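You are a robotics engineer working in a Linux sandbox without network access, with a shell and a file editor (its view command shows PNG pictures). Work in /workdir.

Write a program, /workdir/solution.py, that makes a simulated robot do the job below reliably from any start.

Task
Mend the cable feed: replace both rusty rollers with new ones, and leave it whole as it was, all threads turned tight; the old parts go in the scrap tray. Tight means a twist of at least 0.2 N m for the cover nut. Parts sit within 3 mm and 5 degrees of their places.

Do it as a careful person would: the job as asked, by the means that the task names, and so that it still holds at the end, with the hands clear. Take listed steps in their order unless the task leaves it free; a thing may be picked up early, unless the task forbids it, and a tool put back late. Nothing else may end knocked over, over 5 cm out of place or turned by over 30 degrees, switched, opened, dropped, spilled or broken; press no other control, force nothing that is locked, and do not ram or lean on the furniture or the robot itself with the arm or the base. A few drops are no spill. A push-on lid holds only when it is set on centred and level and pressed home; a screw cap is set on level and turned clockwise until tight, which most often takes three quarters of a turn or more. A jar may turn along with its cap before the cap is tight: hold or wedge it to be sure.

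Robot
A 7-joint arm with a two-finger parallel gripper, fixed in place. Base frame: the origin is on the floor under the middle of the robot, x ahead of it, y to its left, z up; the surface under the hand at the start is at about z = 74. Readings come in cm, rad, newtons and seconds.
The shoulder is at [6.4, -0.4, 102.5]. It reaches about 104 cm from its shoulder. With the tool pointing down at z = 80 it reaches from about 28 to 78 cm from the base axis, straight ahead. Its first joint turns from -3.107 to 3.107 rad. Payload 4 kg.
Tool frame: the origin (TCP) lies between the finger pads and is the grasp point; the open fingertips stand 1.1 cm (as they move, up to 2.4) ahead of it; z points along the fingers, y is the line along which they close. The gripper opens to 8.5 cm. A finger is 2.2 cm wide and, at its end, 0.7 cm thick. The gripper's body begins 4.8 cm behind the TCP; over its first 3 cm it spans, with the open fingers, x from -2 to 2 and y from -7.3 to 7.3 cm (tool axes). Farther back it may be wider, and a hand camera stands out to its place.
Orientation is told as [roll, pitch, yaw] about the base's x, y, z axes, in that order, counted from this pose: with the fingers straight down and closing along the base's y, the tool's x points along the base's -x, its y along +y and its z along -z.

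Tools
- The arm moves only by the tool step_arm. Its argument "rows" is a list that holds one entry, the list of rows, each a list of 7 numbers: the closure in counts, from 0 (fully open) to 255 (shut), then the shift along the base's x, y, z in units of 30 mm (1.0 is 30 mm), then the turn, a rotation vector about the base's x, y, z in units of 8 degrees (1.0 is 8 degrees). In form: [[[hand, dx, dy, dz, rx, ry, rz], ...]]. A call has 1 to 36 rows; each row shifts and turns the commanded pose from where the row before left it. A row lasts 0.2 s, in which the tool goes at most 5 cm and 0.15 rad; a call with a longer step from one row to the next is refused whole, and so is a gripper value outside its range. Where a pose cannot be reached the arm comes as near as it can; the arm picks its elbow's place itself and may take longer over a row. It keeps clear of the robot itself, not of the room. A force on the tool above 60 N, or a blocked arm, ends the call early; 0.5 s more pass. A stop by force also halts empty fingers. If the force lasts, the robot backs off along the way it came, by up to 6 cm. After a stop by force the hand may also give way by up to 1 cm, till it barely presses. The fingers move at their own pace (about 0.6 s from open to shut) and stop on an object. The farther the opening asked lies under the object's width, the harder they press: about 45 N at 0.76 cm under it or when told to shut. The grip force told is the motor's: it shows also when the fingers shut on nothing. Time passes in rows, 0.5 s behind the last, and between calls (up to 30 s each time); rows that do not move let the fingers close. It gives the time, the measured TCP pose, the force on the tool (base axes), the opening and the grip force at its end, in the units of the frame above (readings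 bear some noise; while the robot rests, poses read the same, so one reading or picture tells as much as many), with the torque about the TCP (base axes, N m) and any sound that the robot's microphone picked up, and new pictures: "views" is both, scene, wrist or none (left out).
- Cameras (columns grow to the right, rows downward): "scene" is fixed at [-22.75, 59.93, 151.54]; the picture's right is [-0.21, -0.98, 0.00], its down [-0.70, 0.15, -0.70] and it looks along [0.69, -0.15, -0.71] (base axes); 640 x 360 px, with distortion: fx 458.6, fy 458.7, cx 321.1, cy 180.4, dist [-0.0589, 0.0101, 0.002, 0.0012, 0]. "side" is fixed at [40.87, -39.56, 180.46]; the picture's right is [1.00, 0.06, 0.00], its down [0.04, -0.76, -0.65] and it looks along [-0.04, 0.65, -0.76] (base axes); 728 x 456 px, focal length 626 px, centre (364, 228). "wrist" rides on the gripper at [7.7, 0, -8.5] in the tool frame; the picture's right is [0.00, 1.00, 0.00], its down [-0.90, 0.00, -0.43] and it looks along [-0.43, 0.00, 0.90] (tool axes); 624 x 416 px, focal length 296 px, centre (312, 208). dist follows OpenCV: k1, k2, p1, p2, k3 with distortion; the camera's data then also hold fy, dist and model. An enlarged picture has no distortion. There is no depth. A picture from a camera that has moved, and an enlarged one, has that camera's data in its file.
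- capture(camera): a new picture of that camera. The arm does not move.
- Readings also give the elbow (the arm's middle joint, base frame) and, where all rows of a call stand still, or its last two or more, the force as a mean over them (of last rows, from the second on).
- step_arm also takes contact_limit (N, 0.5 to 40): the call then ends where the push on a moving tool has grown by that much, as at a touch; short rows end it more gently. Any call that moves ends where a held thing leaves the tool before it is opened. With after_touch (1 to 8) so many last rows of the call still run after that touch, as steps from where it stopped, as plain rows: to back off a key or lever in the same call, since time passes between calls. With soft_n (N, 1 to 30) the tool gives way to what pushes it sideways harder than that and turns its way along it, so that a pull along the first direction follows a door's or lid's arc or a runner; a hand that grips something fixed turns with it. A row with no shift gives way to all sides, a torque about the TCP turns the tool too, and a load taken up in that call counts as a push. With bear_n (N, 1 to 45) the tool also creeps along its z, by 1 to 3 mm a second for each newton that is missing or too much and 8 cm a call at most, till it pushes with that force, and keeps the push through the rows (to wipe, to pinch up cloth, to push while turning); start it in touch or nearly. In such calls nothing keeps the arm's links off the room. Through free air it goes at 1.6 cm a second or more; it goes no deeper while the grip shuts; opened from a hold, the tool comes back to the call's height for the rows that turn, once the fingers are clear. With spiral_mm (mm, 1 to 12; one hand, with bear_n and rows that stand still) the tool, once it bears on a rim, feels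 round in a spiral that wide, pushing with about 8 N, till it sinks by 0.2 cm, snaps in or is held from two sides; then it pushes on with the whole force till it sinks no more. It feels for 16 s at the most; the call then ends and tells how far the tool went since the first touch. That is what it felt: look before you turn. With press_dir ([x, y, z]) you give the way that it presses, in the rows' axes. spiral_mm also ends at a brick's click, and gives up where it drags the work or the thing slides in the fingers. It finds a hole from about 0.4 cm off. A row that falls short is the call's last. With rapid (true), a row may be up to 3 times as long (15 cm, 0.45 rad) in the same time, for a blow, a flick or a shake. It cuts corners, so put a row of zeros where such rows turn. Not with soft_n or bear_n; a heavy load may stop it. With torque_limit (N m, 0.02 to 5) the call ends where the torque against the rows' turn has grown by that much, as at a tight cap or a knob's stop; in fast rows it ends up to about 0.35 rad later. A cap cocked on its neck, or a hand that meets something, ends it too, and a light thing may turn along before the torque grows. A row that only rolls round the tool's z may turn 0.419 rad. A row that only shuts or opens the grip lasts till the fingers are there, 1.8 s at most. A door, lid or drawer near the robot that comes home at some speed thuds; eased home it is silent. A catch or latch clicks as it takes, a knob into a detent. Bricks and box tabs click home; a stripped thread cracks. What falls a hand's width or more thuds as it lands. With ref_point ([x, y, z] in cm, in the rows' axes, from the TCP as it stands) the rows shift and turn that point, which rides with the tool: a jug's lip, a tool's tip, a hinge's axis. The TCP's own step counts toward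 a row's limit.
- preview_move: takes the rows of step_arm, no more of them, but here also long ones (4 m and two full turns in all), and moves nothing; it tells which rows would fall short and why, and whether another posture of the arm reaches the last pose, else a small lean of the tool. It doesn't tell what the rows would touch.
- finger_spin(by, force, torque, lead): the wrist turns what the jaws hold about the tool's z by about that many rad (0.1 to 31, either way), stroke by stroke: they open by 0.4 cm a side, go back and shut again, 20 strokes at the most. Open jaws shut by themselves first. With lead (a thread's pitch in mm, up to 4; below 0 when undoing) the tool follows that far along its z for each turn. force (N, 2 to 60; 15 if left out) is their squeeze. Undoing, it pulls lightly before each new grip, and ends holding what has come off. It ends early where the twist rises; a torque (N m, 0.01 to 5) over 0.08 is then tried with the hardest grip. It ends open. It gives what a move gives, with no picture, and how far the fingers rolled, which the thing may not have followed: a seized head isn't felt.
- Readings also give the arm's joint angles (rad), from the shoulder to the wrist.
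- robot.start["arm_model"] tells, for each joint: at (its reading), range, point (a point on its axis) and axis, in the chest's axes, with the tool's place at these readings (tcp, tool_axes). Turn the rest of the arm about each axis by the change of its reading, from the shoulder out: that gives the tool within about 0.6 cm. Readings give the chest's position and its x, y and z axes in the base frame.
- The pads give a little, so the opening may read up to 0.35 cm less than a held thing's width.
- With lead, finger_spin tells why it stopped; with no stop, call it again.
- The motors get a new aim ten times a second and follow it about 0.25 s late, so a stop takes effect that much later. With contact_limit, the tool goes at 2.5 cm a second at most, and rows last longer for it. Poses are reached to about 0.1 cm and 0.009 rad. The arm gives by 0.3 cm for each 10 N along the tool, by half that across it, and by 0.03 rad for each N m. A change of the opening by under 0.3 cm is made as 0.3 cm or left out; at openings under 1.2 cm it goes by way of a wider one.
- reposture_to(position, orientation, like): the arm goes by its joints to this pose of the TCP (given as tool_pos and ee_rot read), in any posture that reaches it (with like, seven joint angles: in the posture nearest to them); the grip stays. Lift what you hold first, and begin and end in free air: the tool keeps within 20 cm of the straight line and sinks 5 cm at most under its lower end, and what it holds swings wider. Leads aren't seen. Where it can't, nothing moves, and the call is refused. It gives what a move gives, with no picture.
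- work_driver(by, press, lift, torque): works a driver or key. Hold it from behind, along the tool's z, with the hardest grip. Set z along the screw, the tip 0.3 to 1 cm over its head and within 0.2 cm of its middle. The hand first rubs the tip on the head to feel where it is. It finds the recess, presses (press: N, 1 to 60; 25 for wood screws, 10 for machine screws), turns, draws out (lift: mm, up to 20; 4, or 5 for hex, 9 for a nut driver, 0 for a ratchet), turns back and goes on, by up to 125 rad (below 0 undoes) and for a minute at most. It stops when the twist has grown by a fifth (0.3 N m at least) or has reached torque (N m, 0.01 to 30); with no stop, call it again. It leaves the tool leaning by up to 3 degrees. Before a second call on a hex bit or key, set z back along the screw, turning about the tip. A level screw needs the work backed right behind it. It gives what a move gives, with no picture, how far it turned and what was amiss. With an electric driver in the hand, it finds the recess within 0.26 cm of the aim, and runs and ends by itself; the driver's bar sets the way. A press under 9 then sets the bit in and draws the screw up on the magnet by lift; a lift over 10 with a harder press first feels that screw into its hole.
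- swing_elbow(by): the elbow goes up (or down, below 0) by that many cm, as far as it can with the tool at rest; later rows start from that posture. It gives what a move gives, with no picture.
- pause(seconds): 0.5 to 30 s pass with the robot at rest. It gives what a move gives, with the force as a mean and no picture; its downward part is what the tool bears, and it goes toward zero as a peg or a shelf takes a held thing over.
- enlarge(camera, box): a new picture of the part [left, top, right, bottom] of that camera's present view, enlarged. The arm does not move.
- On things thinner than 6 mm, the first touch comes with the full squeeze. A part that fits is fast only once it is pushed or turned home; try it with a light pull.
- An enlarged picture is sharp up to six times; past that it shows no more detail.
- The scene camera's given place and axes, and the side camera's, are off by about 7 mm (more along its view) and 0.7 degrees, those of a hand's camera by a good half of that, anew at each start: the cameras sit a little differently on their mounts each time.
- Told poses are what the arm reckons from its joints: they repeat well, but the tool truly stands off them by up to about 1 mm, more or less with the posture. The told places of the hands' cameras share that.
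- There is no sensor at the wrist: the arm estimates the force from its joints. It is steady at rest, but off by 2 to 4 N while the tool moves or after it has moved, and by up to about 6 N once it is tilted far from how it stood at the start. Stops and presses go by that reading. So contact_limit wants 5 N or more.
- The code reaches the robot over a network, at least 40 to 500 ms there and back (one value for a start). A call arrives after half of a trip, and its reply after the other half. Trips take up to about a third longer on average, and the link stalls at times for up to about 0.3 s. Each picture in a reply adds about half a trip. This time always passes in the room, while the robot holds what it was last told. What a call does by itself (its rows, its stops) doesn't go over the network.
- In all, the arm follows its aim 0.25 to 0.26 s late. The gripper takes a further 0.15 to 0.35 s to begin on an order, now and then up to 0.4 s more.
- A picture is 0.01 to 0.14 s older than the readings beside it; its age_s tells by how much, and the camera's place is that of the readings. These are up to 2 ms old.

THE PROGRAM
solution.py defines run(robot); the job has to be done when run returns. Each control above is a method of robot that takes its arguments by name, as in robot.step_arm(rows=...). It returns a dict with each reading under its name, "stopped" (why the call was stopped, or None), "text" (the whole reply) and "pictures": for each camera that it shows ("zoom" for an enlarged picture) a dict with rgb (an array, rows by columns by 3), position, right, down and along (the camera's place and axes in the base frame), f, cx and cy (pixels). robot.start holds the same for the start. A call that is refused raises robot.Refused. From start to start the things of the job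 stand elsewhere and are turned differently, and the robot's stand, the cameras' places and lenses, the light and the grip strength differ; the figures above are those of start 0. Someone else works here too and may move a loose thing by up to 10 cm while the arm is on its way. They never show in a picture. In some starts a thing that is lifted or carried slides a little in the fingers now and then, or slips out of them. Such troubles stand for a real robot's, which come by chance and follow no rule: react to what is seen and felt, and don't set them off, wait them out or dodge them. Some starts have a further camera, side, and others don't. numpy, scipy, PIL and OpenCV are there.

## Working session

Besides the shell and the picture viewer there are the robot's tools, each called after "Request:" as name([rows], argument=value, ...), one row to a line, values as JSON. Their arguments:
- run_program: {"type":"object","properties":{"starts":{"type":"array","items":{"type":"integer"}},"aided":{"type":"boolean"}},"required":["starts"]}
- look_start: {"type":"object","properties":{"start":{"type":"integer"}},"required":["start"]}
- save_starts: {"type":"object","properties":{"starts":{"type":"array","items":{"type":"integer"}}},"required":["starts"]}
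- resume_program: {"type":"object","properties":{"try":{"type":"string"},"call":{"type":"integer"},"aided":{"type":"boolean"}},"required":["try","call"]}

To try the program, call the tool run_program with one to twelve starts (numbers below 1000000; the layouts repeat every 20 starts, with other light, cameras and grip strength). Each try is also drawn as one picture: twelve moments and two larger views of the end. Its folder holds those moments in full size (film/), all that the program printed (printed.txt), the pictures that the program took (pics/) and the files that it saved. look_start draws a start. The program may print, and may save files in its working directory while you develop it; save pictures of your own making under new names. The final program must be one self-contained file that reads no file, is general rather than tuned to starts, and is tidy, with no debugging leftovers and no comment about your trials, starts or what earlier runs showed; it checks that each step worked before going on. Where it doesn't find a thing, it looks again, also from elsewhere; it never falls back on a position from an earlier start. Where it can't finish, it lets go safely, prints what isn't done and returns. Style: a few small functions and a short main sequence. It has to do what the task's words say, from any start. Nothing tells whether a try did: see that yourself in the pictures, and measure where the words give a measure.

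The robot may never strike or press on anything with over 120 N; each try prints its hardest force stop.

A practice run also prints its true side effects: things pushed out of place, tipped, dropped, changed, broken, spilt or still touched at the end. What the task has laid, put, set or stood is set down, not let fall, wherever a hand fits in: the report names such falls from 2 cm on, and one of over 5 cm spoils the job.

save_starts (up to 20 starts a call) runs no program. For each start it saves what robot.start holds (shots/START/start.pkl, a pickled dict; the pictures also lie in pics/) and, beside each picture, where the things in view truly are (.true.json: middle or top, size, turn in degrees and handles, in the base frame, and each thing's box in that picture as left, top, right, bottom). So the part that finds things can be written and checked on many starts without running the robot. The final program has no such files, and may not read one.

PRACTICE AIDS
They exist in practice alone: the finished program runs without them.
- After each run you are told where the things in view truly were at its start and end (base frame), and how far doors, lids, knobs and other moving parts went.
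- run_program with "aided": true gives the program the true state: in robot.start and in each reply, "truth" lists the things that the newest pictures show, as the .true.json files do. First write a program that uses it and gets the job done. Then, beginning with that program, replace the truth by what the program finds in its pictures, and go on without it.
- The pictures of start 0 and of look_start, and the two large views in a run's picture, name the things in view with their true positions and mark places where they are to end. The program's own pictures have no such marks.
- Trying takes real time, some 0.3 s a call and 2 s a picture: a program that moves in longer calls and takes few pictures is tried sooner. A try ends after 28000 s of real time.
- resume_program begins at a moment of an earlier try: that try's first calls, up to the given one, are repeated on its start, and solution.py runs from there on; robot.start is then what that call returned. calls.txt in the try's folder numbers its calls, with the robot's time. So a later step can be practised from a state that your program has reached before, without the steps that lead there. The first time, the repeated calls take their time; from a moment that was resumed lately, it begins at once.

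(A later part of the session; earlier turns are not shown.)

```bash
cd /workdir && cat -n src/main.py | sed -n 430,900p
```

```text
   430	        u, v, _ = np.moveaxis(abs(self.local(points)), -1, 0)
   431	        pieces = ((PLATE_HEIGHT, np.maximum(u - PLATE_HALF_SIZE[0], v - PLATE_HALF_SIZE[1])),
   432	                  (BODY_HEIGHT, np.maximum(0.56 * u + 0.83 * v, v) - 4.15), (ROLLER_HEIGHT, np.hypot(u, v) - 3.5),
   433	                  (STUD_HEIGHT, np.hypot(u - STUD_U, v) - 1.2), (np.inf, np.hypot(u, v) - 1.5))
   434	        return np.min([distance for height, distance in pieces if height > level], axis=0)
   435	
   436	    def headroom(self, points):
   437	        """The distance to whatever is large enough to be tall; below zero over it."""
   438	        core = ndimage.distance_transform_edt(~self.bare) * self.STEP > 7.5
   439	        return self.sample(ndimage.distance_transform_edt(~core) * self.STEP - 7.5, points)
   440	
   441	    def is_loose(self, point):
   442	        """Whether a thing seen here lies on the bench, rather than on the feed or in the background."""
   443	        return self.headroom(point[None])[0] > 0 and self.feed_room(point) > 0.6
   444	
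   445	    def clear_yaw(self, top):
   446	        """The yaw that keeps fingers, hand and camera clearest of the things around a part."""
   447	        twists = np.arange(-150, 151, 5)
   448	        yaws = easy_yaw(top) + twists
   449	        turns = yawed(yaws[:, None]).as_matrix().transpose(0, 2, 1)
   450	        room = self.feed_room(top + FINGER_OUTLINE @ turns, self.local(top)[2] - 1.4)
   451	        if self.feed_room(top) > 0:
   452	            room = np.minimum(room, self.room(top + FINGER_OUTLINE @ turns, top))
   453	        fingers = (np.clip(1.0 - room, 0, 3) ** 2).sum(1)
   454	        hand = np.maximum(2.0 - self.headroom(top + HAND_OUTLINE @ turns), 0).sum(1)
   455	        failed = sum(abs(nearest_angle(yaws - yaw, 0, 180)) < 18 for place, yaw in self.snags if apart(place, top) < 1)
   456	        return yaws[(fingers + hand + 0.02 * abs(twists) + 100 * failed).argmin()]
   457	
   458	    def parking(self, part, near):
   459	        """A bare place for a part, on the robot's side of the feed and close to a point."""
   460	        ends = np.outer([-4.5, 0, 4.5] if part is COVER else [0], self.turn.apply([1, 0, 0]))
   461	        room = self.room(self.grid[:, :, None] + ends).min(2)
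   462	        handy = (self.local(self.grid)[..., 1] < 0) & (abs(apart(self.grid, SHOULDER) - 50) < 17)
   463	        merit = np.where(handy & (room > 3.6), np.minimum(room, 5.5) - 0.08 * apart(self.grid, near), -np.inf)
   464	        if not np.isfinite(merit.max()):
   465	            raise Mishap(f"there is no free place for the {part.name}")
   466	        return self.grid.reshape(-1, 3)[merit.argmax()] + part.height * UP
   467	
   468	    def tray(self, view):
   469	        """The middle, yaw and size of the largest green patch on the bench, or None."""
   470	        grid = plane_grid(self.origin + TRAY_RIM * UP, self.HALF, 0.2)
   471	        green = ndimage.binary_opening(is_green(view.colours(grid)), iterations=2)
   472	        labels, count = ndimage.label(ndimage.binary_dilation(green, iterations=8))
   473	        areas = np.bincount(labels[green], minlength=count + 1)
   474	        if areas.max() < 300:
   475	            return None
   476	        middle, size, yaw = cv2.minAreaRect(np.float32(grid[green & (labels == areas.argmax())][:, :2]))
   477	        return self.above(middle, TRAY_FLOOR), yaw + 90 * (size[1] > size[0]), np.sort(size)[::-1]
   478	
   479	
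   480	# ---------------------------------------------------------------- the job
   481	
   482	class Job:
   483	    def __init__(self, robot):
   484	        self.robot, self.arm, self.bench = robot, Arm(robot), None
   485	        self.tray_place, self.pins, self.scrapped, self.tight = None, [], [], set()
   486	
   487	    # ------------------------------------------------ getting about and looking
   488	
   489	    def travel(self, point, yaw, height=TRAVEL_HEIGHT):
   490	        """Goes over a point. Behind the feed stands the leaflet, so long ways and turns pass in front of it."""
   491	        arm, bench = self.arm, self.bench
   492	        goal = bench.above(point, height)
   493	        if arm.at[2] < min(goal[2], bench.origin[2] + TRAVEL_HEIGHT) - 0.5:
   494	            arm.go(bench.above(arm.at, TRAVEL_HEIGHT), arm.yaw)
   495	        if apart(goal, arm.at) > 3 or abs(nearest_angle(yaw - arm.yaw, 0)) > 20:
   496	            for end, end_yaw in ((arm.at, arm.yaw), (goal, yaw)):
   497	                u, v, end_height = bench.local(end)
   498	                if v > 3:
   499	                    arm.go(bench.point(u, 0, end_height), end_yaw)
   500	        arm.go(goal, yaw)
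   501	
   502	    def look(self):
   503	        view = self.arm.look()
   504	        if not self.arm.held:
   505	            self.bench.note(view)
   506	        return view
   507	
   508	    def survey(self):
   509	        """Yields views that together cover the bench: first one round, then more from other places."""
   510	        for u, v, twist in ((0, -2, 0), (-18, -2, -90), (18, -2, 90), (-15, -8, 0), (15, -8, 0),
   511	                            (-28, 0, -60), (6, -6, -90), (-6, -6, 90), (26, 0, 60)):
   512	            self.travel(self.bench.point(u, v, 0), self.bench.yaw + twist, SURVEY_HEIGHT)
   513	            yield self.look()
   514	
   515	    def loose(self, view, part, around, reach):
   516	        return [top for top in spot(view, part, self.bench.above(around, part.height), reach)
   517	                if self.bench.is_loose(top)]
   518	
   519	    def seated(self, part, top, yaw, within=0.25):
   520	        """Whether the part is seen at this place on the feed."""
   521	        self.travel(top, yaw)
   522	        return bool(spot(self.look(), part, top, within))
   523	
   524	    def likely_places(self, part):
   525	        while self.bench.last_seen[part]:
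   526	            yield self.bench.last_seen[part].pop()
   527	        for view in self.survey():
   528	            yield from self.loose(view, part, self.bench.origin, 45)
   529	
   530	    def find(self, part):
   531	        """Looks for a part on the bench until it is seen from right above; returns its top and a yaw to take it."""
   532	        for place in self.likely_places(part):
   533	            self.travel(place, self.bench.yaw if part is COVER else self.bench.clear_yaw(place))
   534	            view = self.look()
   535	            for top in self.loose(view, part, place, 12):
   536	                return standing_pose(view, part, top, self.bench.yaw if part is COVER else self.bench.clear_yaw(top))
   537	        raise Mishap(f"no {part.name} is to be seen on the bench")
   538	
   539	    def tray_places(self):
   540	        for _ in range(3):
   541	            if self.tray_place is not None:
   542	                yield self.tray_place
   543	        for view in self.survey():
   544	            tray = self.bench.tray(view)
   545	            if tray:
   546	                yield tray[:2]
   547	
   548	    def find_tray(self):
   549	        """Looks at the whole tray from above and notes what lies in it; returns its middle and yaw."""
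   550	        for middle, yaw in self.tray_places():
   551	            yaw = nearest_angle(yaw, easy_yaw(middle), 180)
   552	            self.travel(middle + yawed(yaw).apply([4, 0, 0]), yaw, 20)
   553	            view = self.look()
   554	            tray = self.bench.tray(view)
   555	            self.tray_place = tray and tray[:2]
   556	            if tray and (abs(tray[2] - TRAY_SIZE - 0.3) < 1.2).all():
   557	                middle, yaw = self.tray_place
   558	                self.scrapped = [top for top in spot(view, RUSTY, middle + RUSTY.height * UP, 7)
   559	                                 if (abs(yawed(-yaw).apply(top - middle)[:2]) < TRAY_SIZE / 2).all()]
   560	                return middle, nearest_angle(yaw, easy_yaw(middle), 180)
   561	        raise Mishap("the scrap tray is not to be seen")
   562	
   563	    # ------------------------------------------------ taking and putting
   564	
   565	    def straddle(self, part, top, yaw, gap):
   566	        """Lowers the open fingers round a part from above it, at least far enough for a shallow grip."""
   567	        grip = top + part.grip * UP
   568	        self.arm.open(part.width + gap)
   569	        blocked = any(self.arm.feel(grip + over * UP, upright(grip, yaw)) for over in (2.2, 0))
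   570	        if blocked and self.arm.at[2] > grip[2] + 0.6:
   571	            self.bench.snags.append((top, yaw))
   572	            raise Mishap(f"the fingers met something over the {part.name}")
   573	
   574	    def lift(self, part):
   575	        """Draws a gripped part straight up out of its seat. Tells whether it came free."""
   576	        stuck = self.arm.move(self.arm.at + (part.depth + 0.8) * UP, pace=0.4, contact_limit=12)
   577	        if not self.arm.grips(part):
   578	            raise Mishap(f"the {part.name} slipped out of the fingers")
   579	        self.arm.held = None if stuck else part
   580	        return not stuck
   581	
   582	    def take(self, part, top, yaw, gap):
   583	        self.straddle(part, top, yaw, gap)
   584	        self.arm.shut(part)
   585	        if not self.lift(part):
   586	            raise Mishap(f"the {part.name} did not come free")
   587	
   588	    def pick(self, part):
   589	        """Takes a part from the bench. It may have been moved, so the last look is from close by."""
   590	        for _ in range(TRIES):
   591	            self.arm.open(part.width + 1.6)
   592	            top, yaw = self.find(part)
   593	            self.travel(top, yaw)
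   594	            self.arm.go(top + (part.grip + 4.5) * UP, yaw)
   595	            view = self.arm.look()
   596	            for close in spot(view, part, top, 1.5):
   597	                return self.take(part, *standing_pose(view, part, close, yaw), gap=1.6)
   598	            self.bench.last_seen[part].append(top)
   599	        raise Mishap(f"the {part.name} is not where it was seen")
   600	
   601	    def lower(self, top, yaw, depth, hold):
   602	        """Lowers the held part, level, till it touches. Returns the TCP's height at which it is home."""
   603	        offset, tilt = hold
   604	        turn = yawed(yaw) * tilt.inv()
   605	        home = top - turn.apply(offset)
   606	        self.arm.move(home + (depth + 1.6) * UP, turn)
   607	        self.arm.move(home + (depth + 0.6) * UP, turn)
   608	        self.arm.feel(self.arm.at - (depth + 0.9) * UP)
   609	        return home[2]
   610	
   611	    def set_down(self, top, yaw):
   612	        """Stands the held part on the bench or in the tray."""
   613	        part = self.arm.held
   614	        self.travel(top, yaw)
   615	        hold = self.arm.hold()
   616	        home = self.lower(top, yaw, 0.4 if hold else 1.5, hold or (-part.grip * UP, LEVEL))
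   617	        if self.arm.at[2] > home + (0.7 if hold else 2.0):
   618	            raise Mishap(f"something is in the way of the {part.name}")
   619	        self.arm.open(part.width + 1.0)
   620	
   621	    def park(self):
   622	        part = self.arm.held
   623	        top = self.bench.parking(part, self.arm.at)
   624	        self.bench.bare &= apart(self.bench.grid, top) > part.width / 2
   625	        self.set_down(top, self.bench.yaw if part is COVER else self.bench.clear_yaw(top))
   626	        self.bench.last_seen[part].append(top)
   627	        self.travel(top, self.arm.yaw)
   628	        self.look()
   629	
   630	    def fit(self, part, top, yaw):
   631	        """Fetches a part and slides it onto its pin or studs."""
   632	        self.pick(part)
   633	        self.travel(top, yaw)
   634	        hold = self.arm.hold()
   635	        if not hold or abs(hold[0][0]) > 0.7 or lean(hold[1]) > 7:
   636	            raise Mishap(f"the {part.name} sits askew in the fingers")
   637	        home = self.lower(top, yaw, part.depth, hold)
   638	        if self.arm.at[2] > home + 0.3:
   639	            self.arm.stay(3, bear_n=8, spiral_mm=4)
   640	        if abs(self.arm.at[2] - home) > 0.35:
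   641	            raise Mishap(f"the {part.name} did not slide home")
   642	        self.arm.open(part.width + 0.8)
   643	
   644	    def let_go(self, height=TRAVEL_HEIGHT):
   645	        """Puts down whatever the hand holds and raises it clear."""
   646	        for _ in range(3):
   647	            try:
   648	                if self.arm.held:
   649	                    self.park()
   650	                self.arm.open(max(self.arm.width + 0.8, 3.4) if self.arm.closure == 255 else self.arm.width)
   651	                if self.bench:
   652	                    self.travel(self.arm.at, self.arm.yaw, height)
   653	                return
   654	            except (Mishap, self.robot.Refused) as mishap:
   655	                print("While letting go:", mishap)
   656	
   657	    # ------------------------------------------------ the steps
   658	
   659	    def glimpse_feed(self):
   660	        """Sweeps the camera over the bench till it sees two nuts with the cover's boss between them."""
   661	        bearing = red_bearing(self.robot.start)
   662	        for swing, radius in ((0, 55), (0, 45), (20, 50), (-20, 50), (45, 45), (-45, 45)):
   663	            place = at_height(SHOULDER + yawed(bearing + swing).apply([radius, 0, 0]), ROUGH_BENCH_Z + 35)
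   664	            self.arm.unwind(place)
   665	            view = self.arm.look()
   666	            for nuts in combinations(spot(view, NUT, at_height(place, ROUGH_BENCH_Z + STUD_HEIGHT), 40), 2):
   667	                boss = np.mean(nuts, axis=0) + (COVER_HEIGHT - STUD_HEIGHT) * UP
   668	                if abs(apart(*nuts) - 2 * STUD_U) < 0.8 and spot(view, COVER, boss, 1):
   669	                    return np.array(nuts)
   670	        raise Mishap("the feed is not to be seen")
   671	
   672	    def find_feed(self):
   673	        """Finds the studs and calibrates the hand camera on them, from all sides, two heights and leaning."""
   674	        arm, studs, sightings = self.arm, self.glimpse_feed(), []
   675	        rough = Bench(studs)
   676	        for twist, roll, over in ((0, 0, 17), (-120, 0, 8), (-45, 0, 6), (0, -22, 8), (0, 22, 8), (45, 0, 6), (120, 0, 8)):
   677	            turn = yawed(rough.yaw + twist) * Rotation.from_euler("x", roll, degrees=True)
   678	            arm.move(studs.mean(0) + turn.apply(over * UP), turn)
   679	            view = arm.look()
   680	            for index, stud in enumerate(studs):
   681	                for top in spot(view, NUT, stud, 2):
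   682	                    sightings.append((arm.at, arm.turn.as_quat(), (stud_tip(view, top) - view.position) @ view.axes, index))
   683	        self.bench = Bench(arm.calibrate(sightings, studs))
   684	
   685	    def find_supplies(self):
   686	        """Maps the bench and notes the tray and the new rollers."""
   687	        rollers = self.bench.last_seen[ROLLER]
   688	        for count, view in enumerate(self.survey(), 1):
   689	            for top in self.loose(view, ROLLER, self.bench.origin, 45):
   690	                if all(apart(top, known) > 2.5 for known in rollers):
   691	                    rollers.append(top)
   692	            tray = self.bench.tray(view)
   693	            if tray and (self.tray_place is None or tray[2].prod() > 0.9 * TRAY_SIZE.prod()):
   694	                self.tray_place = tray[:2]
   695	            if count >= 3 and len(rollers) >= 2 and self.tray_place:
   696	                return
   697	        raise Mishap("the tray or the new rollers are not to be seen")
   698	
   699	    def stud(self, side):
   700	        return self.bench.point(side * STUD_U, 0, STUD_HEIGHT)
   701	
   702	    def nut_on(self, side):
   703	        return self.seated(NUT, self.stud(side) + 0.3 * UP, self.bench.yaw, within=0.6)
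   704	
   705	    def nut_top(self, side):
   706	        """Looks how high the nut stands on its stud."""
   707	        stud = self.stud(side)
   708	        self.travel(stud, self.arm.yaw)
   709	        view = self.look()
   710	        for seen in spot(view, NUT, stud, 0.8):
   711	            seen, _ = standing_pose(view, NUT, seen, 0)
   712	            ray = seen - view.position
   713	            return at_height(stud, stud[2] + ray[2] * (stud - seen)[:2] @ ray[:2] / (ray[:2] @ ray[:2]))
   714	        raise Mishap("there is no nut on the stud")
   715	
   716	    def regrip_nut(self, stud, twist):
   717	        self.arm.open(NUT.width + 0.85)
   718	        self.arm.roll(easy_yaw(stud) + twist - self.arm.yaw)
   719	        if apart(self.arm.at, stud) > 0.06:
   720	            self.arm.move(at_height(stud, self.arm.at[2]), yawed(self.arm.yaw))
   721	        self.arm.shut(NUT)
   722	
   723	    def remove_nut(self, side):
   724	        stud, rise = self.stud(side), THREAD_PITCH * STROKE / 360
   725	        self.travel(stud, easy_yaw(stud) - STROKE / 2)
   726	        self.straddle(NUT, self.nut_top(side), self.arm.yaw, gap=0.85)
   727	        self.arm.shut(NUT)
   728	        for stroke in range(1, 14):
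   729	            self.arm.roll(STROKE, rise)
   730	            if stroke * rise > THREAD_LENGTH and self.lift(NUT):
   731	                return self.park()
   732	            self.regrip_nut(stud, -STROKE / 2)
   733	        raise Mishap("the nut did not come off")
   734	
   735	    def remove_cover(self):
   736	        top = self.bench.point(0, 0, COVER_HEIGHT)
   737	        self.travel(top, self.bench.yaw)
   738	        self.take(COVER, top, self.bench.yaw, gap=1.4)
   739	        self.park()
   740	
   741	    def cover_on(self):
   742	        return self.seated(COVER, self.bench.point(0, 0, COVER_HEIGHT), self.bench.yaw)
   743	
   744	    def find_rusty(self):
   745	        middle = self.bench.point(0, 0, ROLLER_HEIGHT)
   746	        for twist in (0, 50, -50):
   747	            self.travel(middle + yawed(self.bench.yaw + twist).apply([3, 0, 0]), self.bench.yaw + twist)
   748	            view = self.look()
   749	            self.pins = [standing_pose(view, RUSTY, top, 0)[0] for top in spot(view, RUSTY, middle, 3)]
   750	            if len(self.pins) == 2:
   751	                return
   752	        raise Mishap("two rusty rollers are not to be seen")
   753	
   754	    def pin_pose(self, index):
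   755	        """A roller's place, and the yaw at which the fingers pass its neighbours."""
   756	        top = self.pins[index]
   757	        return top, nearest_angle(heading(top - self.bench.origin), easy_yaw(top), 180)
   758	
   759	    def scrap_roller(self, index):
   760	        if self.seated(RUSTY, *self.pin_pose(index), within=0.6):
   761	            self.take(RUSTY, *self.pin_pose(index), gap=0.75)
   762	        else:
   763	            self.pick(RUSTY)
   764	        middle, yaw = self.find_tray()
   765	        slots = middle + yawed(yaw).apply([(x, 0, RUSTY.height) for x in (-2.5, 2.5, -4.2, 4.2)])
   766	        self.set_down(max(slots, key=lambda slot: min([4.5] + [apart(slot, top) for top in self.scrapped])), yaw)
   767	
   768	    def in_tray(self, count):
   769	        self.find_tray()
   770	        return len(self.scrapped) >= count
   771	
   772	    def tighten_nut(self, side):
   773	        """Runs the nut down with long strokes of the wrist, then turns it tight against a torque limit."""
   774	        arm, stud = self.arm, self.stud(side)
   775	        self.travel(stud, easy_yaw(stud) + STROKE / 2)
   776	        self.straddle(NUT, self.nut_top(side), arm.yaw, gap=0.85)
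   777	        for _ in range(7):
   778	            self.regrip_nut(stud, STROKE / 2)
   779	            if arm.roll(-STROKE, -THREAD_PITCH * STROKE / 360, torque_limit=TIGHT_TORQUE):
   780	                break
   781	        self.regrip_nut(stud, 0)
   782	        for _ in range(3):
   783	            reply = arm.read(self.robot.finger_spin(by=12, force=30, lead=10 * THREAD_PITCH, torque=TIGHT_TORQUE))
   784	            arm.closure = 255 * (1 - arm.width / FULL_OPENING)
   785	            if "rose to the torque" in reply["text"]:
   786	                return self.tight.add(side)
   787	        raise Mishap("the nut did not come tight")
   788	
   789	    def nut_tight(self, side):
   790	        return side in self.tight and self.nut_top(side)[2] < self.stud(side)[2] + THREAD_LENGTH / 2
   791	
   792	    def steps(self):
   793	        """Each step's name, its action, and the check that it has worked (None: the action checks itself)."""
   794	        yield "find the feed", self.find_feed, None
   795	        yield "find the tray and the new rollers", self.find_supplies, None
   796	        for side in (-1, 1):
   797	            yield "take off a nut", partial(self.remove_nut, side), lambda side=side: not self.nut_on(side)
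   798	        yield "take off the cover", self.remove_cover, lambda: not self.cover_on()
   799	        yield "find the rusty rollers", self.find_rusty, None
   800	        for index in (0, 1):
   801	            yield "scrap a rusty roller", partial(self.scrap_roller, index), partial(self.in_tray, index + 1)
   802	        for index in (0, 1):
   803	            yield ("fit a new roller", lambda index=index: self.fit(ROLLER, *self.pin_pose(index)),
   804	                   lambda index=index: self.seated(ROLLER, *self.pin_pose(index)))
   805	        yield ("fit the cover", lambda: self.fit(COVER, self.bench.point(0, 0, COVER_HEIGHT), self.bench.yaw),
   806	               self.cover_on)
   807	        for side in (-1, 1):
   808	            yield ("put on a nut", lambda side=side: self.fit(NUT, self.stud(side) + THREAD_LENGTH * UP, self.bench.yaw),
   809	                   partial(self.nut_on, side))
   810	            yield "tighten a nut", partial(self.tighten_nut, side), partial(self.nut_tight, side)
   811	
   812	    def achieve(self, name, action, check):
   813	        """Repeats an action till its check holds."""
   814	        for _ in range(TRIES):
   815	            try:
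   816	                try:
   817	                    action()
   818	                    if check is None:
   819	                        return True
   820	                except (Mishap, self.robot.Refused) as mishap:
   821	                    print(f"{name}: {mishap}")
   822	                    self.let_go()
   823	                if check and check():
   824	                    return True
   825	            except (Mishap, self.robot.Refused) as mishap:
   826	                print(f"{name}: {mishap}")
   827	        return False
   828	
   829	
   830	def run(robot):
   831	    job = Job(robot)
   832	    steps = list(job.steps())
   833	    while steps and job.achieve(*steps[0]):
   834	        steps.pop(0)
   835	    job.let_go(SURVEY_HEIGHT)
   836	    print("Not done: " + ", ".join(name for name, *_ in steps) if steps else "The feed is mended.")
```

```bash
cd /workdir && ls; ls runs | tail -30; cat dev/wrap.py; cat dev/rp.py; cat dev/build.sh; cat dev/drops.py
```

```text
dev
pics
runs
shots
solution.py
src
start0
tmp
013_start3
013_start4
013_start5
013_start6
014_start11
014_start12
014_start13
014_start14
014_start15
014_start16
014_start19
014_start21
014_start7
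014_start9
015_start11
015_start12
015_start13
015_start14
015_start15
015_start16
015_start19
015_start21
015_start7
015_start9
016_start1
016_start11
016_start12
016_start15
016_start3
016_start7


# ======== development wrapper (not part of the final program)
import pickle as _pk, time as _tm, traceback as _tb
np.set_printoptions(precision=2, suppress=True, legacy='1.25', linewidth=200)
_LOG = []; _SEEN = []; _OUT = []; _T = [0.0, 0]; _print = print
def _say(*a): _OUT.append('%6.1f #%d ' % tuple(_T) + ' '.join(str(x) for x in a))
def print(*a): _say('PRINT', *a); _print('%.0f' % _T[0], *a)
class _Proxy:
    def __init__(s, robot):
        s._r = robot; s.start = robot.start; s.Refused = robot.Refused; s._keep('start', {}, robot.start)
    def _keep(s, name, kw, r):
        q = dict(r); q['pictures'] = {k: {**p, 'rgb': cv2.imencode('.png', p['rgb'][:, :, ::-1])[1]} for k, p in (r.get('pictures') or {}).items()}
        _LOG.append((name, kw, q)); _T[:] = [r.get('time', _T[0]), len(_LOG) - 1]
        if 'tool_pos' in r:
            extra = [l[:150] for l in r['text'].split('\n') if l.split(':')[0] not in ('time','tool_pos','ee_rot','force','moment','width','finger_force','joint angles','elbow','chest position','chest axes','mean force') and not l.startswith('joints allow')]
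            extra = ['TOUCH' if 'changed by as much' in l else l for l in extra]
            _say('   .', name[:6], len(kw['rows'][0]) if 'rows' in kw else '', {k: v for k, v in kw.items() if k not in ('rows', 'like', 'position', 'orientation')} or '', r['tool_pos'], np.degrees(r['ee_rot']).round(1), 'F', r['force'], 'Mz', r['moment'][2], 'w', r['width'], r['finger_force'], *extra)
        for t in r.get('truth') or []:
            if 'centre' not in t: continue
            old = [o for o in _SEEN if o[0] == t['name'] and np.linalg.norm(np.array(o[1]) - t['centre']) < 0.35 and abs(o[2] - t.get('tilt', 0)) < 4]
            if not old and t['name'] not in ('scrap', 'leaflet'):
                _SEEN.append((t['name'], t['centre'], t.get('tilt', 0))); _say('TRUTH', t['name'], t['centre'], 'yaw', t.get('yaw'), 'tilt', t.get('tilt'), 'inhand' if 'tool_pos' not in r or np.linalg.norm(np.array(r['tool_pos']) - t['centre']) < 3 else '')
    def __getattr__(s, name):
        f = getattr(s._r, name)
        def call(**kw):
            try: r = f(**kw)
            except s.Refused as e:
                _LOG.append((name, kw, {'refused': str(e)})); _say('REFUSED', name, e); raise
            s._keep(name, kw, r); return r
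        return call
def _fmt(x):
    if isinstance(x, Part): return x.name
    if isinstance(x, Rotation): return 'R' + str(x.as_euler('xyz', degrees=True).round(1))
    if isinstance(x, (list, tuple)): return '(' + ','.join(map(_fmt, x[:6])) + ')'
    if isinstance(x, float): return '%.2f' % x
    if isinstance(x, (np.ndarray, int, bool, str, type(None), np.bool_)): return str(x).replace('\n', '')[:90]
    return '_'
def _trace(owner, name):
    f = getattr(owner, name) if owner else globals()[name]
    def g(*a, **k):
        r = f(*a, **k); _say(name, *[_fmt(x) for x in a if _fmt(x) != '_'], '->', _fmt(r)); return r
    setattr(owner, name, g) if owner else globals().__setitem__(name, g)
for _o, _ns in ((None, 'spot standing_pose red_bearing'), (Arm, 'hold'), (Bench, 'tray parking clear_yaw'), (Job, 'achieve lower nut_top glimpse_feed')):
    for _n in _ns.split(): _trace(_o, _n)
_cal = Arm.calibrate
def _calibrate(s, sightings, studs):
    m = s.mount; r = _cal(s, sightings, studs)
    res = []
    for at, q, ray, i in sightings:
        t = Rotation.from_quat(q); e = at + t.apply(s.mount[0]); d = (t * s.mount[1]).apply(ray); res.append(apart(e + d * (r[0, 2] - e[2]) / d[2], r[i]))
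    _say('calibrate', len(sightings), r.ravel(), 'sep', apart(*r).round(3), 'dmount', s.mount[0] - m[0], (m[1].inv() * s.mount[1]).as_rotvec(degrees=True), 'res', np.array(res)); return r
Arm.calibrate = _calibrate
_run = run
def run(robot):
    try: _run(_Proxy(robot))
    except Exception: _say('CRASH', _tb.format_exc()); _print(_tb.format_exc()[-600:])
    finally:
        _pk.dump(_LOG, open('log.pkl', 'wb')); open('log.txt', 'w').write('\n'.join(_OUT) + '\n')
"""Offline replay of a logged run through the present src/main.py (+wrap)."""
import pickle,sys,cv2,numpy as np,importlib.util,types
class Refused(Exception): pass
class End(BaseException): pass
def dec(q):
    q=dict(q); q['pictures']={k:{**p,'rgb':cv2.imdecode(p['rgb'],1)[:,:,::-1].copy()} for k,p in q.get('pictures',{}).items()}; return q
def module():
    S=types.ModuleType('S'); exec(compile(open('/workdir/src/main.py').read(),'main','exec'),S.__dict__); return S
class Fake:
    Refused=Refused
    def __init__(s,run,upto=10**9):
        s.log=pickle.load(open(f'/workdir/runs/{run}/log.pkl','rb')); s.i=0; s.start=dec(s.log[0][2]); s.upto=upto
    def __getattr__(s,name):
        def call(**kw):
            s.i+=1
            if s.i>=len(s.log) or s.i>s.upto: raise End()
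            n,k,q=s.log[s.i]
            if n!=name or k.get('views')!=kw.get('views'): print('diverged at',s.i,n,name); raise End()
            if 'refused' in q: raise Refused(q['refused'])
            return dec(q)
        return call
def replay(run,upto=10**9,S=None,n=None):
    S=S or module(); f=Fake(run,upto); job=S.Job(f)
    try:
        for st in list(job.steps())[:n]:
            if not job.achieve(*st): break
    except End: pass
    return S,job,f
def view(job,f,i):
    """the View of call i, with the job's calibration"""
    j=i
    while 'tool_pos' not in f.log[j][2]: j-=1
    job.arm.held=None; job.arm.read(f.log[j][2]); p=dec(f.log[i][2])['pictures']; return job.arm.view(p.get('zoom') or p['wrist'])
def pics(f): return [i for i,(n,k,q) in enumerate(f.log) if i and q.get('pictures')]
#!/bin/bash
# usage: build.sh [extra file]
cd /workdir && cat src/main.py dev/wrap.py $1 > solution.py && python3 -c "import solution"

# ======== drop experiment
def _truth(): return [t for t in _LOG[-1][2].get('truth', []) if 'centre' in t]
_NAMES = {'nut': 'cover nut', 'new roller': 'feed roller', 'rusty roller': 'rusty roller', 'cover': 'feed cover'}
def _drop(job, seat, rng, toward=None):
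    arm, b, part = job.arm, job.bench, job.arm.held
    a = np.radians(rng.uniform(170, 370)); d = b.turn.apply([np.cos(a), np.sin(a), 0])
    at = b.above(seat + d * rng.uniform(0.5, 9), rng.choice([13, 13, 13, 12]))
    job.travel(at, b.yaw + (0 if part is COVER else rng.uniform(-60, 60)), at[2] - b.origin[2])
    others = [np.array(t['centre']) for t in _truth() if t['name'] == _NAMES[part.name] and np.linalg.norm(np.array(t['centre']) - arm.at) > 4]
    v = d * rng.choice([-1, 1]) * rng.uniform(0, 3)
    arm.held = None; arm.closure = float(255 * (1 - (part.width + 0.8) / FULL_OPENING))
    arm.follow([(arm.at + v * k, arm.turn) for k in (1, 2)]); arm.stay(8)
    return others
def _fetch(job, part, others):
    arm, b = job.arm, job.bench
    place = arm.at; arm.open(8.5); seen = []
    for twist in (0, 100, -100):
        job.travel(place, easy_yaw(place) + twist, 16); job.look(); _say('STRAYVIEW', part.name)
        seen += [t for t in _truth() if t['name'] == _NAMES[part.name] and all(np.linalg.norm(o - t['centre']) > 0.4 for o in others)]
    for attempt in range(4):
        if not seen: _say('OUTCOME', part.name, 'LOST'); return False
        t = min(seen[::-1], key=lambda t: round(apart(np.array(t['centre']), place))); c = np.array(t['centre'])
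        _say('OUTCOME', attempt, part.name, 'from', b.local(place).round(1), 'to', b.local(c).round(1), 'tilt', t['tilt'], 'yaw', t['yaw'])
        if 55 < t['tilt'] < 125 or (part is COVER and t['tilt'] > 55) or b.local(c)[2] < -2: return False
        top = c + UP * part.height / 2 * abs(np.cos(np.radians(t['tilt'])))
        yaw = nearest_angle(t['yaw'] - 90, easy_yaw(top), 180) if part is COVER else b.clear_yaw(top)
        try:
            job.travel(top, yaw); job.take(part, top, yaw, 1.6); _say('OUTCOME taken'); return True
        except Mishap as m:
            _say('OUTCOME', m); job.let_go(); job.look()
            seen = [t for t in _truth() if t['name'] == _NAMES[part.name] and all(np.linalg.norm(o - t['centre']) > 0.4 for o in others)]
    return False
def _series(job, part, seats, rng, n):
    try:
        job.pick(part)
        for k in range(n):
            others = _drop(job, seats[rng.integers(len(seats))], rng)
            if not _fetch(job, part, others): return False
            job.park()
            if k < n - 1: job.pick(part)
        return True
    except Mishap as m: _say('OUTCOME series', m); job.let_go()
def _run(robot):
    job = Job(robot); steps = list(job.steps()); rng = np.random.default_rng(int(abs(robot.start['tool_pos'][0]) * 100))
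    for s in steps[:4]: job.achieve(*s)
    _series(job, NUT, [job.stud(-1), job.stud(1)], rng, 5)
    for s in steps[4:7]: job.achieve(*s)
    _series(job, ROLLER, job.pins, rng, 4)
    _series(job, ROLLER, job.pins, rng, 2)
    job.achieve(*steps[7])
    _series(job, RUSTY, job.pins + [job.tray_place[0]], rng, 3)
    _series(job, COVER, [job.bench.origin], rng, 4)
```

```bash
cd /workdir && grep -n "met something\|achieve\|OUTCOME" runs/016_start7/log.txt | cut -c1-200 | tail -50; echo; for s in 1 11 15; do grep -n "met something\|achieve\|OUTCOME" runs/016_start$s/log.txt | cut -c1-200 | tail -14; echo; done
```

```text
46:  31.6 #16 achieve find the feed None -> True
59:  49.0 #22 achieve find the tray and the new rollers None -> True
128: 176.5 #75 achieve take off a nut -> True
201: 306.1 #132 achieve take off a nut -> True
234: 343.0 #153 OUTCOME 0 nut from [-4.2 -1.4 13. ] to [-4.3 -1.4  7. ] tilt 0 yaw -107.0
243: 357.1 #159 OUTCOME taken
296: 409.1 #192 OUTCOME 0 nut from [ 7.6  0.1 12.9] to [14.  -5.3  0.8] tilt 180 yaw -36.0
305: 425.7 #198 OUTCOME taken
360: 476.7 #230 OUTCOME 0 nut from [-5.3 -7.  12.9] to [-5.5 -7.4  0.8] tilt 180 yaw -29.0
369: 494.7 #236 OUTCOME taken
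424: 548.6 #269 OUTCOME 0 nut from [ 1.3 -0.5 12. ] to [-0.1 -0.3  9.2] tilt 164 yaw 7.0
433: 559.4 #275 OUTCOME taken
487: 610.8 #306 OUTCOME 0 nut from [-15.1   0.3  12.9] to [-14.5   0.3   1.1] tilt 48 yaw -62.0
497: 629.5 #312 OUTCOME the fingers did not close on the nut
503: 634.6 #316 OUTCOME 1 nut from [-15.1   0.3  12.9] to [-15.1   3.1   0.8] tilt 180 yaw 22.0
512: 649.8 #322 OUTCOME taken
564: 701.9 #354 achieve take off the cover -> True
570: 703.8 #356 achieve find the rusty rollers None -> True
605: 739.6 #377 achieve scrap a rusty roller -> True
643: 781.6 #398 OUTCOME 0 new roller from [-4.4 -1.2 13. ] to [-0.   2.1  4.3] tilt 0 yaw -45.0
652: 796.7 #404 OUTCOME taken
708: 849.7 #437 OUTCOME 0 new roller from [-3.5 -1.1 13. ] to [ -0.4 -10.7   0.9] tilt 0 yaw 109.0
719: 870.4 #444 OUTCOME taken
774: 923.8 #477 OUTCOME 0 new roller from [-2.  -4.8 13. ] to [  0.9   1.9 -73.1] tilt 180 yaw -44.0
818: 973.3 #503 OUTCOME 0 new roller from [ 1.6 -1.3 13. ] to [  2.3 -13.7   1.7] tilt 90 yaw 46.0
826: 986.0 #509 PRINT scrap a rusty roller: the fingers met something over the rusty roller
841:1003.9 #520 PRINT scrap a rusty roller: the fingers met something over the rusty roller
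856:1022.2 #531 PRINT scrap a rusty roller: the fingers met something over the rusty roller
871:1041.6 #542 PRINT scrap a rusty roller: the fingers met something over the rusty roller
886:1059.6 #553 PRINT scrap a rusty roller: the fingers met something over the rusty roller
894:1065.6 #558 achieve scrap a rusty roller -> False
933:1112.1 #581 OUTCOME 0 rusty roller from [ -2.6 -11.1  13. ] to [ -6.2 -14.7   0.9] tilt 180 yaw 25.0
942:1131.2 #587 OUTCOME taken
995:1181.7 #619 OUTCOME 0 rusty roller from [-2.  -5.5 13. ] to [ -8.6 -10.6   0.9] tilt 180 yaw 81.0
1004:1201.8 #625 OUTCOME taken
1059:1253.5 #657 OUTCOME 0 rusty roller from [-2.1 -3.7 12.9] to [ -7.9  20.1 -72.3] tilt 90 yaw -97.0
1115:1319.5 #693 OUTCOME series the fingers met something over the cover

399: 538.2 #252 achieve find the rusty rollers None -> True
433: 573.4 #272 achieve scrap a rusty roller -> True
468: 616.4 #293 OUTCOME 0 new roller from [ 1.5 -2.4 13. ] to [-0.   2.1  4.3] tilt 0 yaw -45.0
475: 628.3 #298 OUTCOME the fingers met something over the new roller
480: 632.2 #302 OUTCOME 1 new roller from [ 1.5 -2.4 13. ] to [-0.   2.1  4.3] tilt 0 yaw -45.0
490: 654.1 #309 OUTCOME taken
549: 712.1 #342 OUTCOME 0 new roller from [ 1.8 -1.1 13. ] to [  66.  -194.8  -72.3] tilt 90 yaw -119.0
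590: 763.0 #366 OUTCOME 0 new roller from [-2.1 -0.3 12. ] to [-4.8 -6.6  0.9] tilt 180 yaw 64.0
599: 781.9 #372 OUTCOME taken
655: 838.1 #406 OUTCOME 0 new roller from [-2.  -0.4 12. ] to [-0.9 -6.3  0.9] tilt 0 yaw 121.0
664: 856.9 #412 OUTCOME taken
719: 909.7 #445 achieve scrap a rusty roller -> True
738: 930.1 #456 OUTCOME series the fingers met something over the rusty roller
773: 972.7 #479 OUTCOME 0 cover from [ 7.5  0.1 13. ] to [8.5 6.5 1.6] tilt 180 yaw -76.0

195: 310.1 #128 achieve take off a nut -> True
215: 329.0 #140 OUTCOME series the nut slipped out of the fingers
248: 363.5 #162 achieve take off the cover -> True
254: 365.5 #164 achieve find the rusty rollers None -> True
289: 403.7 #185 achieve scrap a rusty roller -> True
325: 449.7 #206 OUTCOME 0 new roller from [-1.8 -3.1 13. ] to [ -4.7 -10.6   0.9] tilt 180 yaw 124.0
333: 465.7 #211 OUTCOME the fingers met something over the new roller
337: 468.9 #214 OUTCOME 1 new roller from [-1.8 -3.1 13. ] to [ -7.8 -10.5   0.9] tilt 180 yaw 127.0
345: 485.9 #219 OUTCOME taken
399: 544.4 #252 OUTCOME 0 new roller from [-1.8 -2.2 13. ] to [ -2.8 -11.7   1.7] tilt 90 yaw 133.0
417: 563.3 #262 OUTCOME series the new roller slipped out of the fingers
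455: 603.1 #286 achieve scrap a rusty roller -> True
474: 625.4 #297 OUTCOME series the fingers met something over the rusty roller
512: 670.2 #322 OUTCOME 0 cover from [ 7.8 -1.4 12. ] to [ 5.6 -8.5  2.1] tilt 122 yaw -28.0

342: 451.3 #220 OUTCOME 0 new roller from [ 2.6 -1.6 12.9] to [ 8.8 -7.7  1.3] tilt 17 yaw -116.0
351: 468.4 #226 OUTCOME taken
406: 521.1 #259 OUTCOME 0 new roller from [ 1.7 -3.7 13. ] to [ 1.8 -3.7  4.1] tilt 0 yaw -89.0
415: 537.5 #265 OUTCOME taken
469: 592.4 #299 OUTCOME 0 new roller from [-3.5 -1.  12. ] to [ 1.1 -6.4  0.9] tilt 180 yaw 77.0
478: 610.9 #305 OUTCOME taken
532: 663.9 #338 OUTCOME 0 new roller from [-1.8 -7.  13. ] to [-1.7 -7.   0.9] tilt 180 yaw 59.0
541: 682.5 #344 OUTCOME taken
595: 735.0 #377 OUTCOME 0 new roller from [-2.4 -1.1 12.9] to [-1.9 -1.1  6. ] tilt 180 yaw 9.0
604: 747.5 #383 OUTCOME taken
655: 801.4 #416 OUTCOME 0 new roller from [-7.  -7.4 13. ] to [-2.1 -6.2  1.7] tilt 90 yaw -92.0
689: 833.7 #437 achieve scrap a rusty roller -> True
708: 853.2 #448 OUTCOME series the fingers met something over the rusty roller
743: 892.1 #471 OUTCOME 0 cover from [-4.1 -3.2 13. ] to [ -0.7 -12.7   2.1] tilt 122 yaw 153.0
```

```bash
cd /workdir && sed -n 818,845p runs/016_start7/log.txt | cut -c1-220; echo; sed -n 719,740p runs/016_start1/log.txt | cut -c1-220; echo;  sed -n 455,476p runs/016_start11/log.txt | cut -c1-220
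```

```text
 973.3 #503 OUTCOME 0 new roller from [ 1.6 -1.3 13. ] to [  2.3 -13.7   1.7] tilt 90 yaw 46.0
 975.4 #504    . step_a 6  [40.02, 35.52, 86.95] [  0.1   0.4 165.8] F [0.7, 0.9, -1.3] Mz -0.1 w 8.52 0.1
 976.3 #505    . step_a 1 {'views': 'wrist'} [39.99, 35.49, 86.96] [  0.1   0.3 165.7] F [0.4, 0.3, -1.4] Mz -0.11 w 8.52 0.1
 976.3 #505 spot rusty roller [39.98 35.51 79.04] 0.60 -> ([39.98 35.51 79.04])
 977.9 #506    . step_a 1  [39.99, 35.49, 86.97] [  0.1   0.3 165.7] F [0.5, 0.0, -1.3] Mz -0.11 w 3.92 0.1
 982.6 #507    . step_a 20 {'contact_limit': 7} [39.93, 35.4, 82.13] [  0.   -0.1 165.8] F [0.8, 0.9, 0.8] Mz -0.03 w 3.92 0.1
 984.7 #508    . step_a 9 {'contact_limit': 7} [39.96, 35.58, 81.3] [  0.1  -0.1 165.7] F [0.6, -0.2, 1.8] Mz -0.01 w 3.96 0.8 TOUCH
 986.0 #509    . step_a 6 {'contact_limit': 7} [39.97, 35.58, 81.31] [  0.    0.  165.7] F [0.9, 0.7, 1.9] Mz -0.06 w 3.96 0.1 TOUCH
 986.0 #509 PRINT scrap a rusty roller: the fingers met something over the rusty roller
 986.9 #510    . step_a 1  [39.96, 35.57, 81.31] [  0.    0.  165.8] F [1.2, 0.7, 1.9] Mz -0.07 w 3.96 0.1
 988.0 #511    . step_a 2  [40.01, 35.48, 86.9] [ -0.1   0.  165.7] F [-0.3, 1.5, -1.8] Mz -0.18 w 3.92 0.0
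 988.9 #512    . step_a 1  [39.89, 35.61, 86.93] [  0.   -0.1 165.8] F [0.5, 1.8, -0.3] Mz -0.11 w 3.92 0.1
 990.9 #513    . step_a 7  [55.86, 17.61, 93.93] [ -0.2   0.  149.5] F [-1.2, 0.7, -0.5] Mz -0.07 w 3.92 0.1
 991.8 #514    . step_a 1 {'views': 'wrist'} [55.82, 17.63, 93.93] [ -0.1   0.1 149.6] F [-1.0, 0.2, -0.7] Mz -0.07 w 3.92 0.1
 991.8 #514 tray -> ([59.26 15.58 74.34],149.74,[13.89 10.93])
 991.8 #514 spot rusty roller [59.26 15.58 76.04] 7 -> ([61.42 14.32 76.04])
 994.1 #515    . step_a 7  [40.0, 35.46, 86.87] [  0.    0.1 165.6] F [0.9, 1.9, -1.6] Mz -0.2 w 3.92 0.0
 995.0 #516    . step_a 1 {'views': 'wrist'} [39.99, 35.44, 86.91] [ -0.1   0.  165.6] F [0.3, 2.3, -1.5] Mz -0.15 w 3.92 0.0
 995.0 #516 spot rusty roller [39.98 35.51 79.04] 0.60 -> ([39.98 35.51 79.04])
 996.0 #517    . step_a 1  [39.99, 35.44, 86.91] [ -0.1   0.  165.6] F [0.4, 2.2, -1.5] Mz -0.15 w 3.92 0.0
1000.5 #518    . step_a 19 {'contact_limit': 7} [39.99, 35.58, 82.21] [  0.4   0.1 165.6] F [0.4, 1.4, 0.6] Mz -0.08 w 3.92 0.1
1002.5 #519    . step_a 9 {'contact_limit': 7} [39.98, 35.55, 81.31] [  0.    0.  165.6] F [0.1, 2.5, 1.0] Mz -0.14 w 3.92 0.7 TOUCH
1003.9 #520    . step_a 6 {'contact_limit': 7} [40.01, 35.56, 81.32] [  0.    0.  165.6] F [0.1, 2.2, 1.5] Mz -0.19 w 3.96 0.3 TOUCH
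1003.9 #520 PRINT scrap a rusty roller: the fingers met something over the rusty roller
1004.8 #521    . step_a 1  [40.0, 35.56, 81.32] [ -0.1   0.  165.6] F [0.1, 1.9, 1.5] Mz -0.18 w 3.96 0.6
1006.0 #522    . step_a 2  [39.98, 35.55, 86.92] [ -0.2   0.  165.6] F [0.3, 2.1, -1.1] Mz -0.2 w 3.92 0.1
1006.9 #523    . step_a 1  [39.96, 35.46, 86.9] [  0.4   0.1 166.1] F [-0.2, 1.5, -1.4] Mz -0.18 w 3.92 0.0
1009.0 #524    . step_a 7  [55.88, 17.66, 93.94] [ -0.3  -0.2 149.7] F [-1.1, 1.2, -1.1] Mz -0.12 w 3.92 0.1

 909.7 #445 achieve scrap a rusty roller -> True
 911.3 #446    . step_a 1  [56.78, 19.97, 94.02] [  0.1   0.  148.1] F [1.5, 0.7, 0.0] Mz -0.11 w 4.75 0.1
 914.2 #447    . step_a 11  [44.17, 37.24, 101.9] [   0.2    0.  -135. ] F [-0.1, -0.1, -0.3] Mz 0.01 w 4.75 0.1
 915.2 #448    . step_a 1 {'views': 'wrist'} [44.19, 37.2, 101.89] [   0.1    0.1 -135.2] F [0.0, 0.0, 0.0] Mz 0.01 w 4.75 0.1
 915.2 #448 spot rusty roller [45.62 38.59 75.59] 45 -> ([43.32 38.79 75.59],[58.12 18.89 75.59],[62.42 16.19 75.59])
 915.2 #448 clear_yaw [58.12 18.89 75.59] -> -130.07
 918.3 #449    . step_a 7  [58.16, 18.84, 86.9] [  -0.4   -0.1 -130.1] F [-0.1, 0.0, 0.0] Mz 0.07 w 4.75 0.0
 919.2 #450    . step_a 1 {'views': 'wrist'} [58.11, 18.85, 86.89] [  -0.1   -0.2 -129.8] F [0.0, 0.2, -0.3] Mz 0.07 w 4.75 0.1
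 919.2 #450 spot rusty roller [58.12 18.89 75.59] 12 -> ([57.92 18.99 75.59],[62.22 16.29 75.59])
 919.2 #450 clear_yaw [57.92 18.99 75.59] -> -104.91
 919.2 #450 standing_pose rusty roller [57.92 18.99 75.59] -104.91 -> ([57.94 19.03 75.59],-104.91)
 921.0 #451    . step_a 4  [57.97, 19.06, 86.92] [   0.    -0.2 -105.3] F [-0.1, 1.3, 0.8] Mz 0.0 w 4.75 0.1
 922.2 #452    . step_a 2  [57.98, 19.02, 81.0] [  -0.2    0.2 -104.9] F [-0.1, -0.5, 0.9] Mz 0.17 w 4.75 0.2
 923.1 #453    . step_a 1 {'views': 'wrist'} [57.94, 19.05, 80.99] [  -0.1    0.2 -104.9] F [-0.2, -0.5, 0.5] Mz 0.21 w 4.75 0.1
 923.1 #453 spot rusty roller [57.94 19.03 75.59] 1.50 -> ([58.   18.91 75.59])
 923.1 #453 standing_pose rusty roller [58.   18.91 75.59] -104.91 -> ([58.   18.93 75.59],-104.91)
 926.1 #454    . step_a 10 {'contact_limit': 7} [57.98, 18.88, 78.72] [  -0.2    0.2 -104.9] F [-0.3, 0.8, 1.2] Mz 0.14 w 4.75 0.1
 928.5 #455    . step_a 9 {'contact_limit': 7} [57.99, 19.01, 77.62] [   0.5   -0.3 -104.9] F [-0.7, 0.0, 2.0] Mz 0.12 w 4.75 0.0 TOUCH
 930.1 #456    . step_a 5 {'contact_limit': 7} [58.0, 19.01, 77.64] [   0.2   -0.2 -104.9] F [-0.6, 0.2, 1.9] Mz 0.15 w 4.75 0.1 TOUCH
 930.1 #456 OUTCOME series the fingers met something over the rusty roller
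 931.6 #457    . step_a 3  [57.92, 18.96, 86.89] [  -0.1    0.3 -104.9] F [0.5, 0.2, -0.3] Mz -0.03 w 4.75 0.1
 932.5 #458    . step_a 1  [58.01, 18.94, 86.86] [  -0.1    0.2 -104.9] F [0.1, 0.0, -0.2] Mz -0.09 w 4.75 0.1

 603.1 #286 achieve scrap a rusty roller -> True
 604.7 #287    . step_a 1  [56.54, 20.76, 93.92] [  0.2   0.  145.4] F [0.1, 1.1, 0.5] Mz 0.05 w 4.8 0.1
 607.7 #288    . step_a 11  [37.09, 37.09, 101.98] [   0.2    0.3 -134.9] F [0.1, 0.7, 0.9] Mz 0.03 w 4.8 0.0
 608.6 #289    . step_a 1 {'views': 'wrist'} [37.11, 37.09, 101.95] [  -0.1    0.  -134.9] F [0.0, 1.2, 0.4] Mz -0.1 w 4.8 0.1
 608.6 #289 spot rusty roller [38.53 38.5  75.65] 45 -> ([36.13 39.1  75.65],[58.23 19.7  75.65],[62.43 16.8  75.65])
 608.6 #289 clear_yaw [58.23 19.7  75.65] -> -129.34
 612.6 #290    . step_a 8  [58.27, 19.75, 87.02] [  -0.1    0.  -129.2] F [-0.6, 1.2, 0.1] Mz 0.01 w 4.8 0.0
 614.3 #291    . step_a 1 {'views': 'wrist'} [58.2, 19.63, 86.91] [  -0.2    0.  -129.2] F [-1.2, 1.2, -0.6] Mz 0.09 w 4.8 0.1
 614.3 #291 spot rusty roller [58.23 19.7  75.65] 12 -> ([57.73 19.7  75.65],[61.93 16.8  75.65])
 614.3 #291 clear_yaw [57.73 19.7  75.65] -> -104.16
 614.3 #291 standing_pose rusty roller [57.73 19.7  75.65] -104.16 -> ([57.72 19.68 75.65],-104.16)
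 616.1 #292    . step_a 4  [57.79, 19.73, 86.98] [   0.4    0.2 -104.2] F [-0.5, 0.5, 1.3] Mz 0.08 w 4.8 0.0
 617.5 #293    . step_a 2  [57.65, 19.65, 81.03] [   0.1   -0.3 -104.1] F [0.9, 1.2, -0.1] Mz 0.11 w 4.8 0.0
 618.4 #294    . step_a 1 {'views': 'wrist'} [57.64, 19.67, 81.11] [   0.1   -0.3 -104.1] F [0.9, 1.1, 0.1] Mz 0.11 w 4.8 0.0
 618.4 #294 spot rusty roller [57.72 19.68 75.65] 1.50 -> ([57.84 19.56 75.65])
 618.4 #294 standing_pose rusty roller [57.84 19.56 75.65] -104.16 -> ([57.84 19.56 75.65],-104.16)
 621.4 #295    . step_a 10 {'contact_limit': 7} [57.79, 19.58, 78.78] [   0.     0.2 -104.1] F [-1.0, 1.8, -0.3] Mz 0.19 w 4.8 0.0
 623.8 #296    . step_a 9 {'contact_limit': 7} [57.92, 19.58, 77.62] [   0.     0.1 -104.2] F [-0.6, -0.7, 1.1] Mz 0.01 w 4.8 0.4 TOUCH
 625.4 #297    . step_a 5 {'contact_limit': 7} [57.9, 19.58, 77.6] [   0.1    0.  -104.2] F [-1.3, 0.1, 1.6] Mz -0.04 w 4.8 0.7 TOUCH
 625.4 #297 OUTCOME series the fingers met something over the rusty roller
 626.4 #298    . step_a 1  [57.89, 19.57, 77.63] [  -0.4    0.  -104.2] F [-1.7, 1.7, 1.6] Mz 0.06 w 4.8 0.1
 627.9 #299    . step_a 3  [57.91, 19.56, 86.95] [   0.    -0.1 -104.1] F [0.0, 1.7, -0.5] Mz -0.04 w 4.8 0.1
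```

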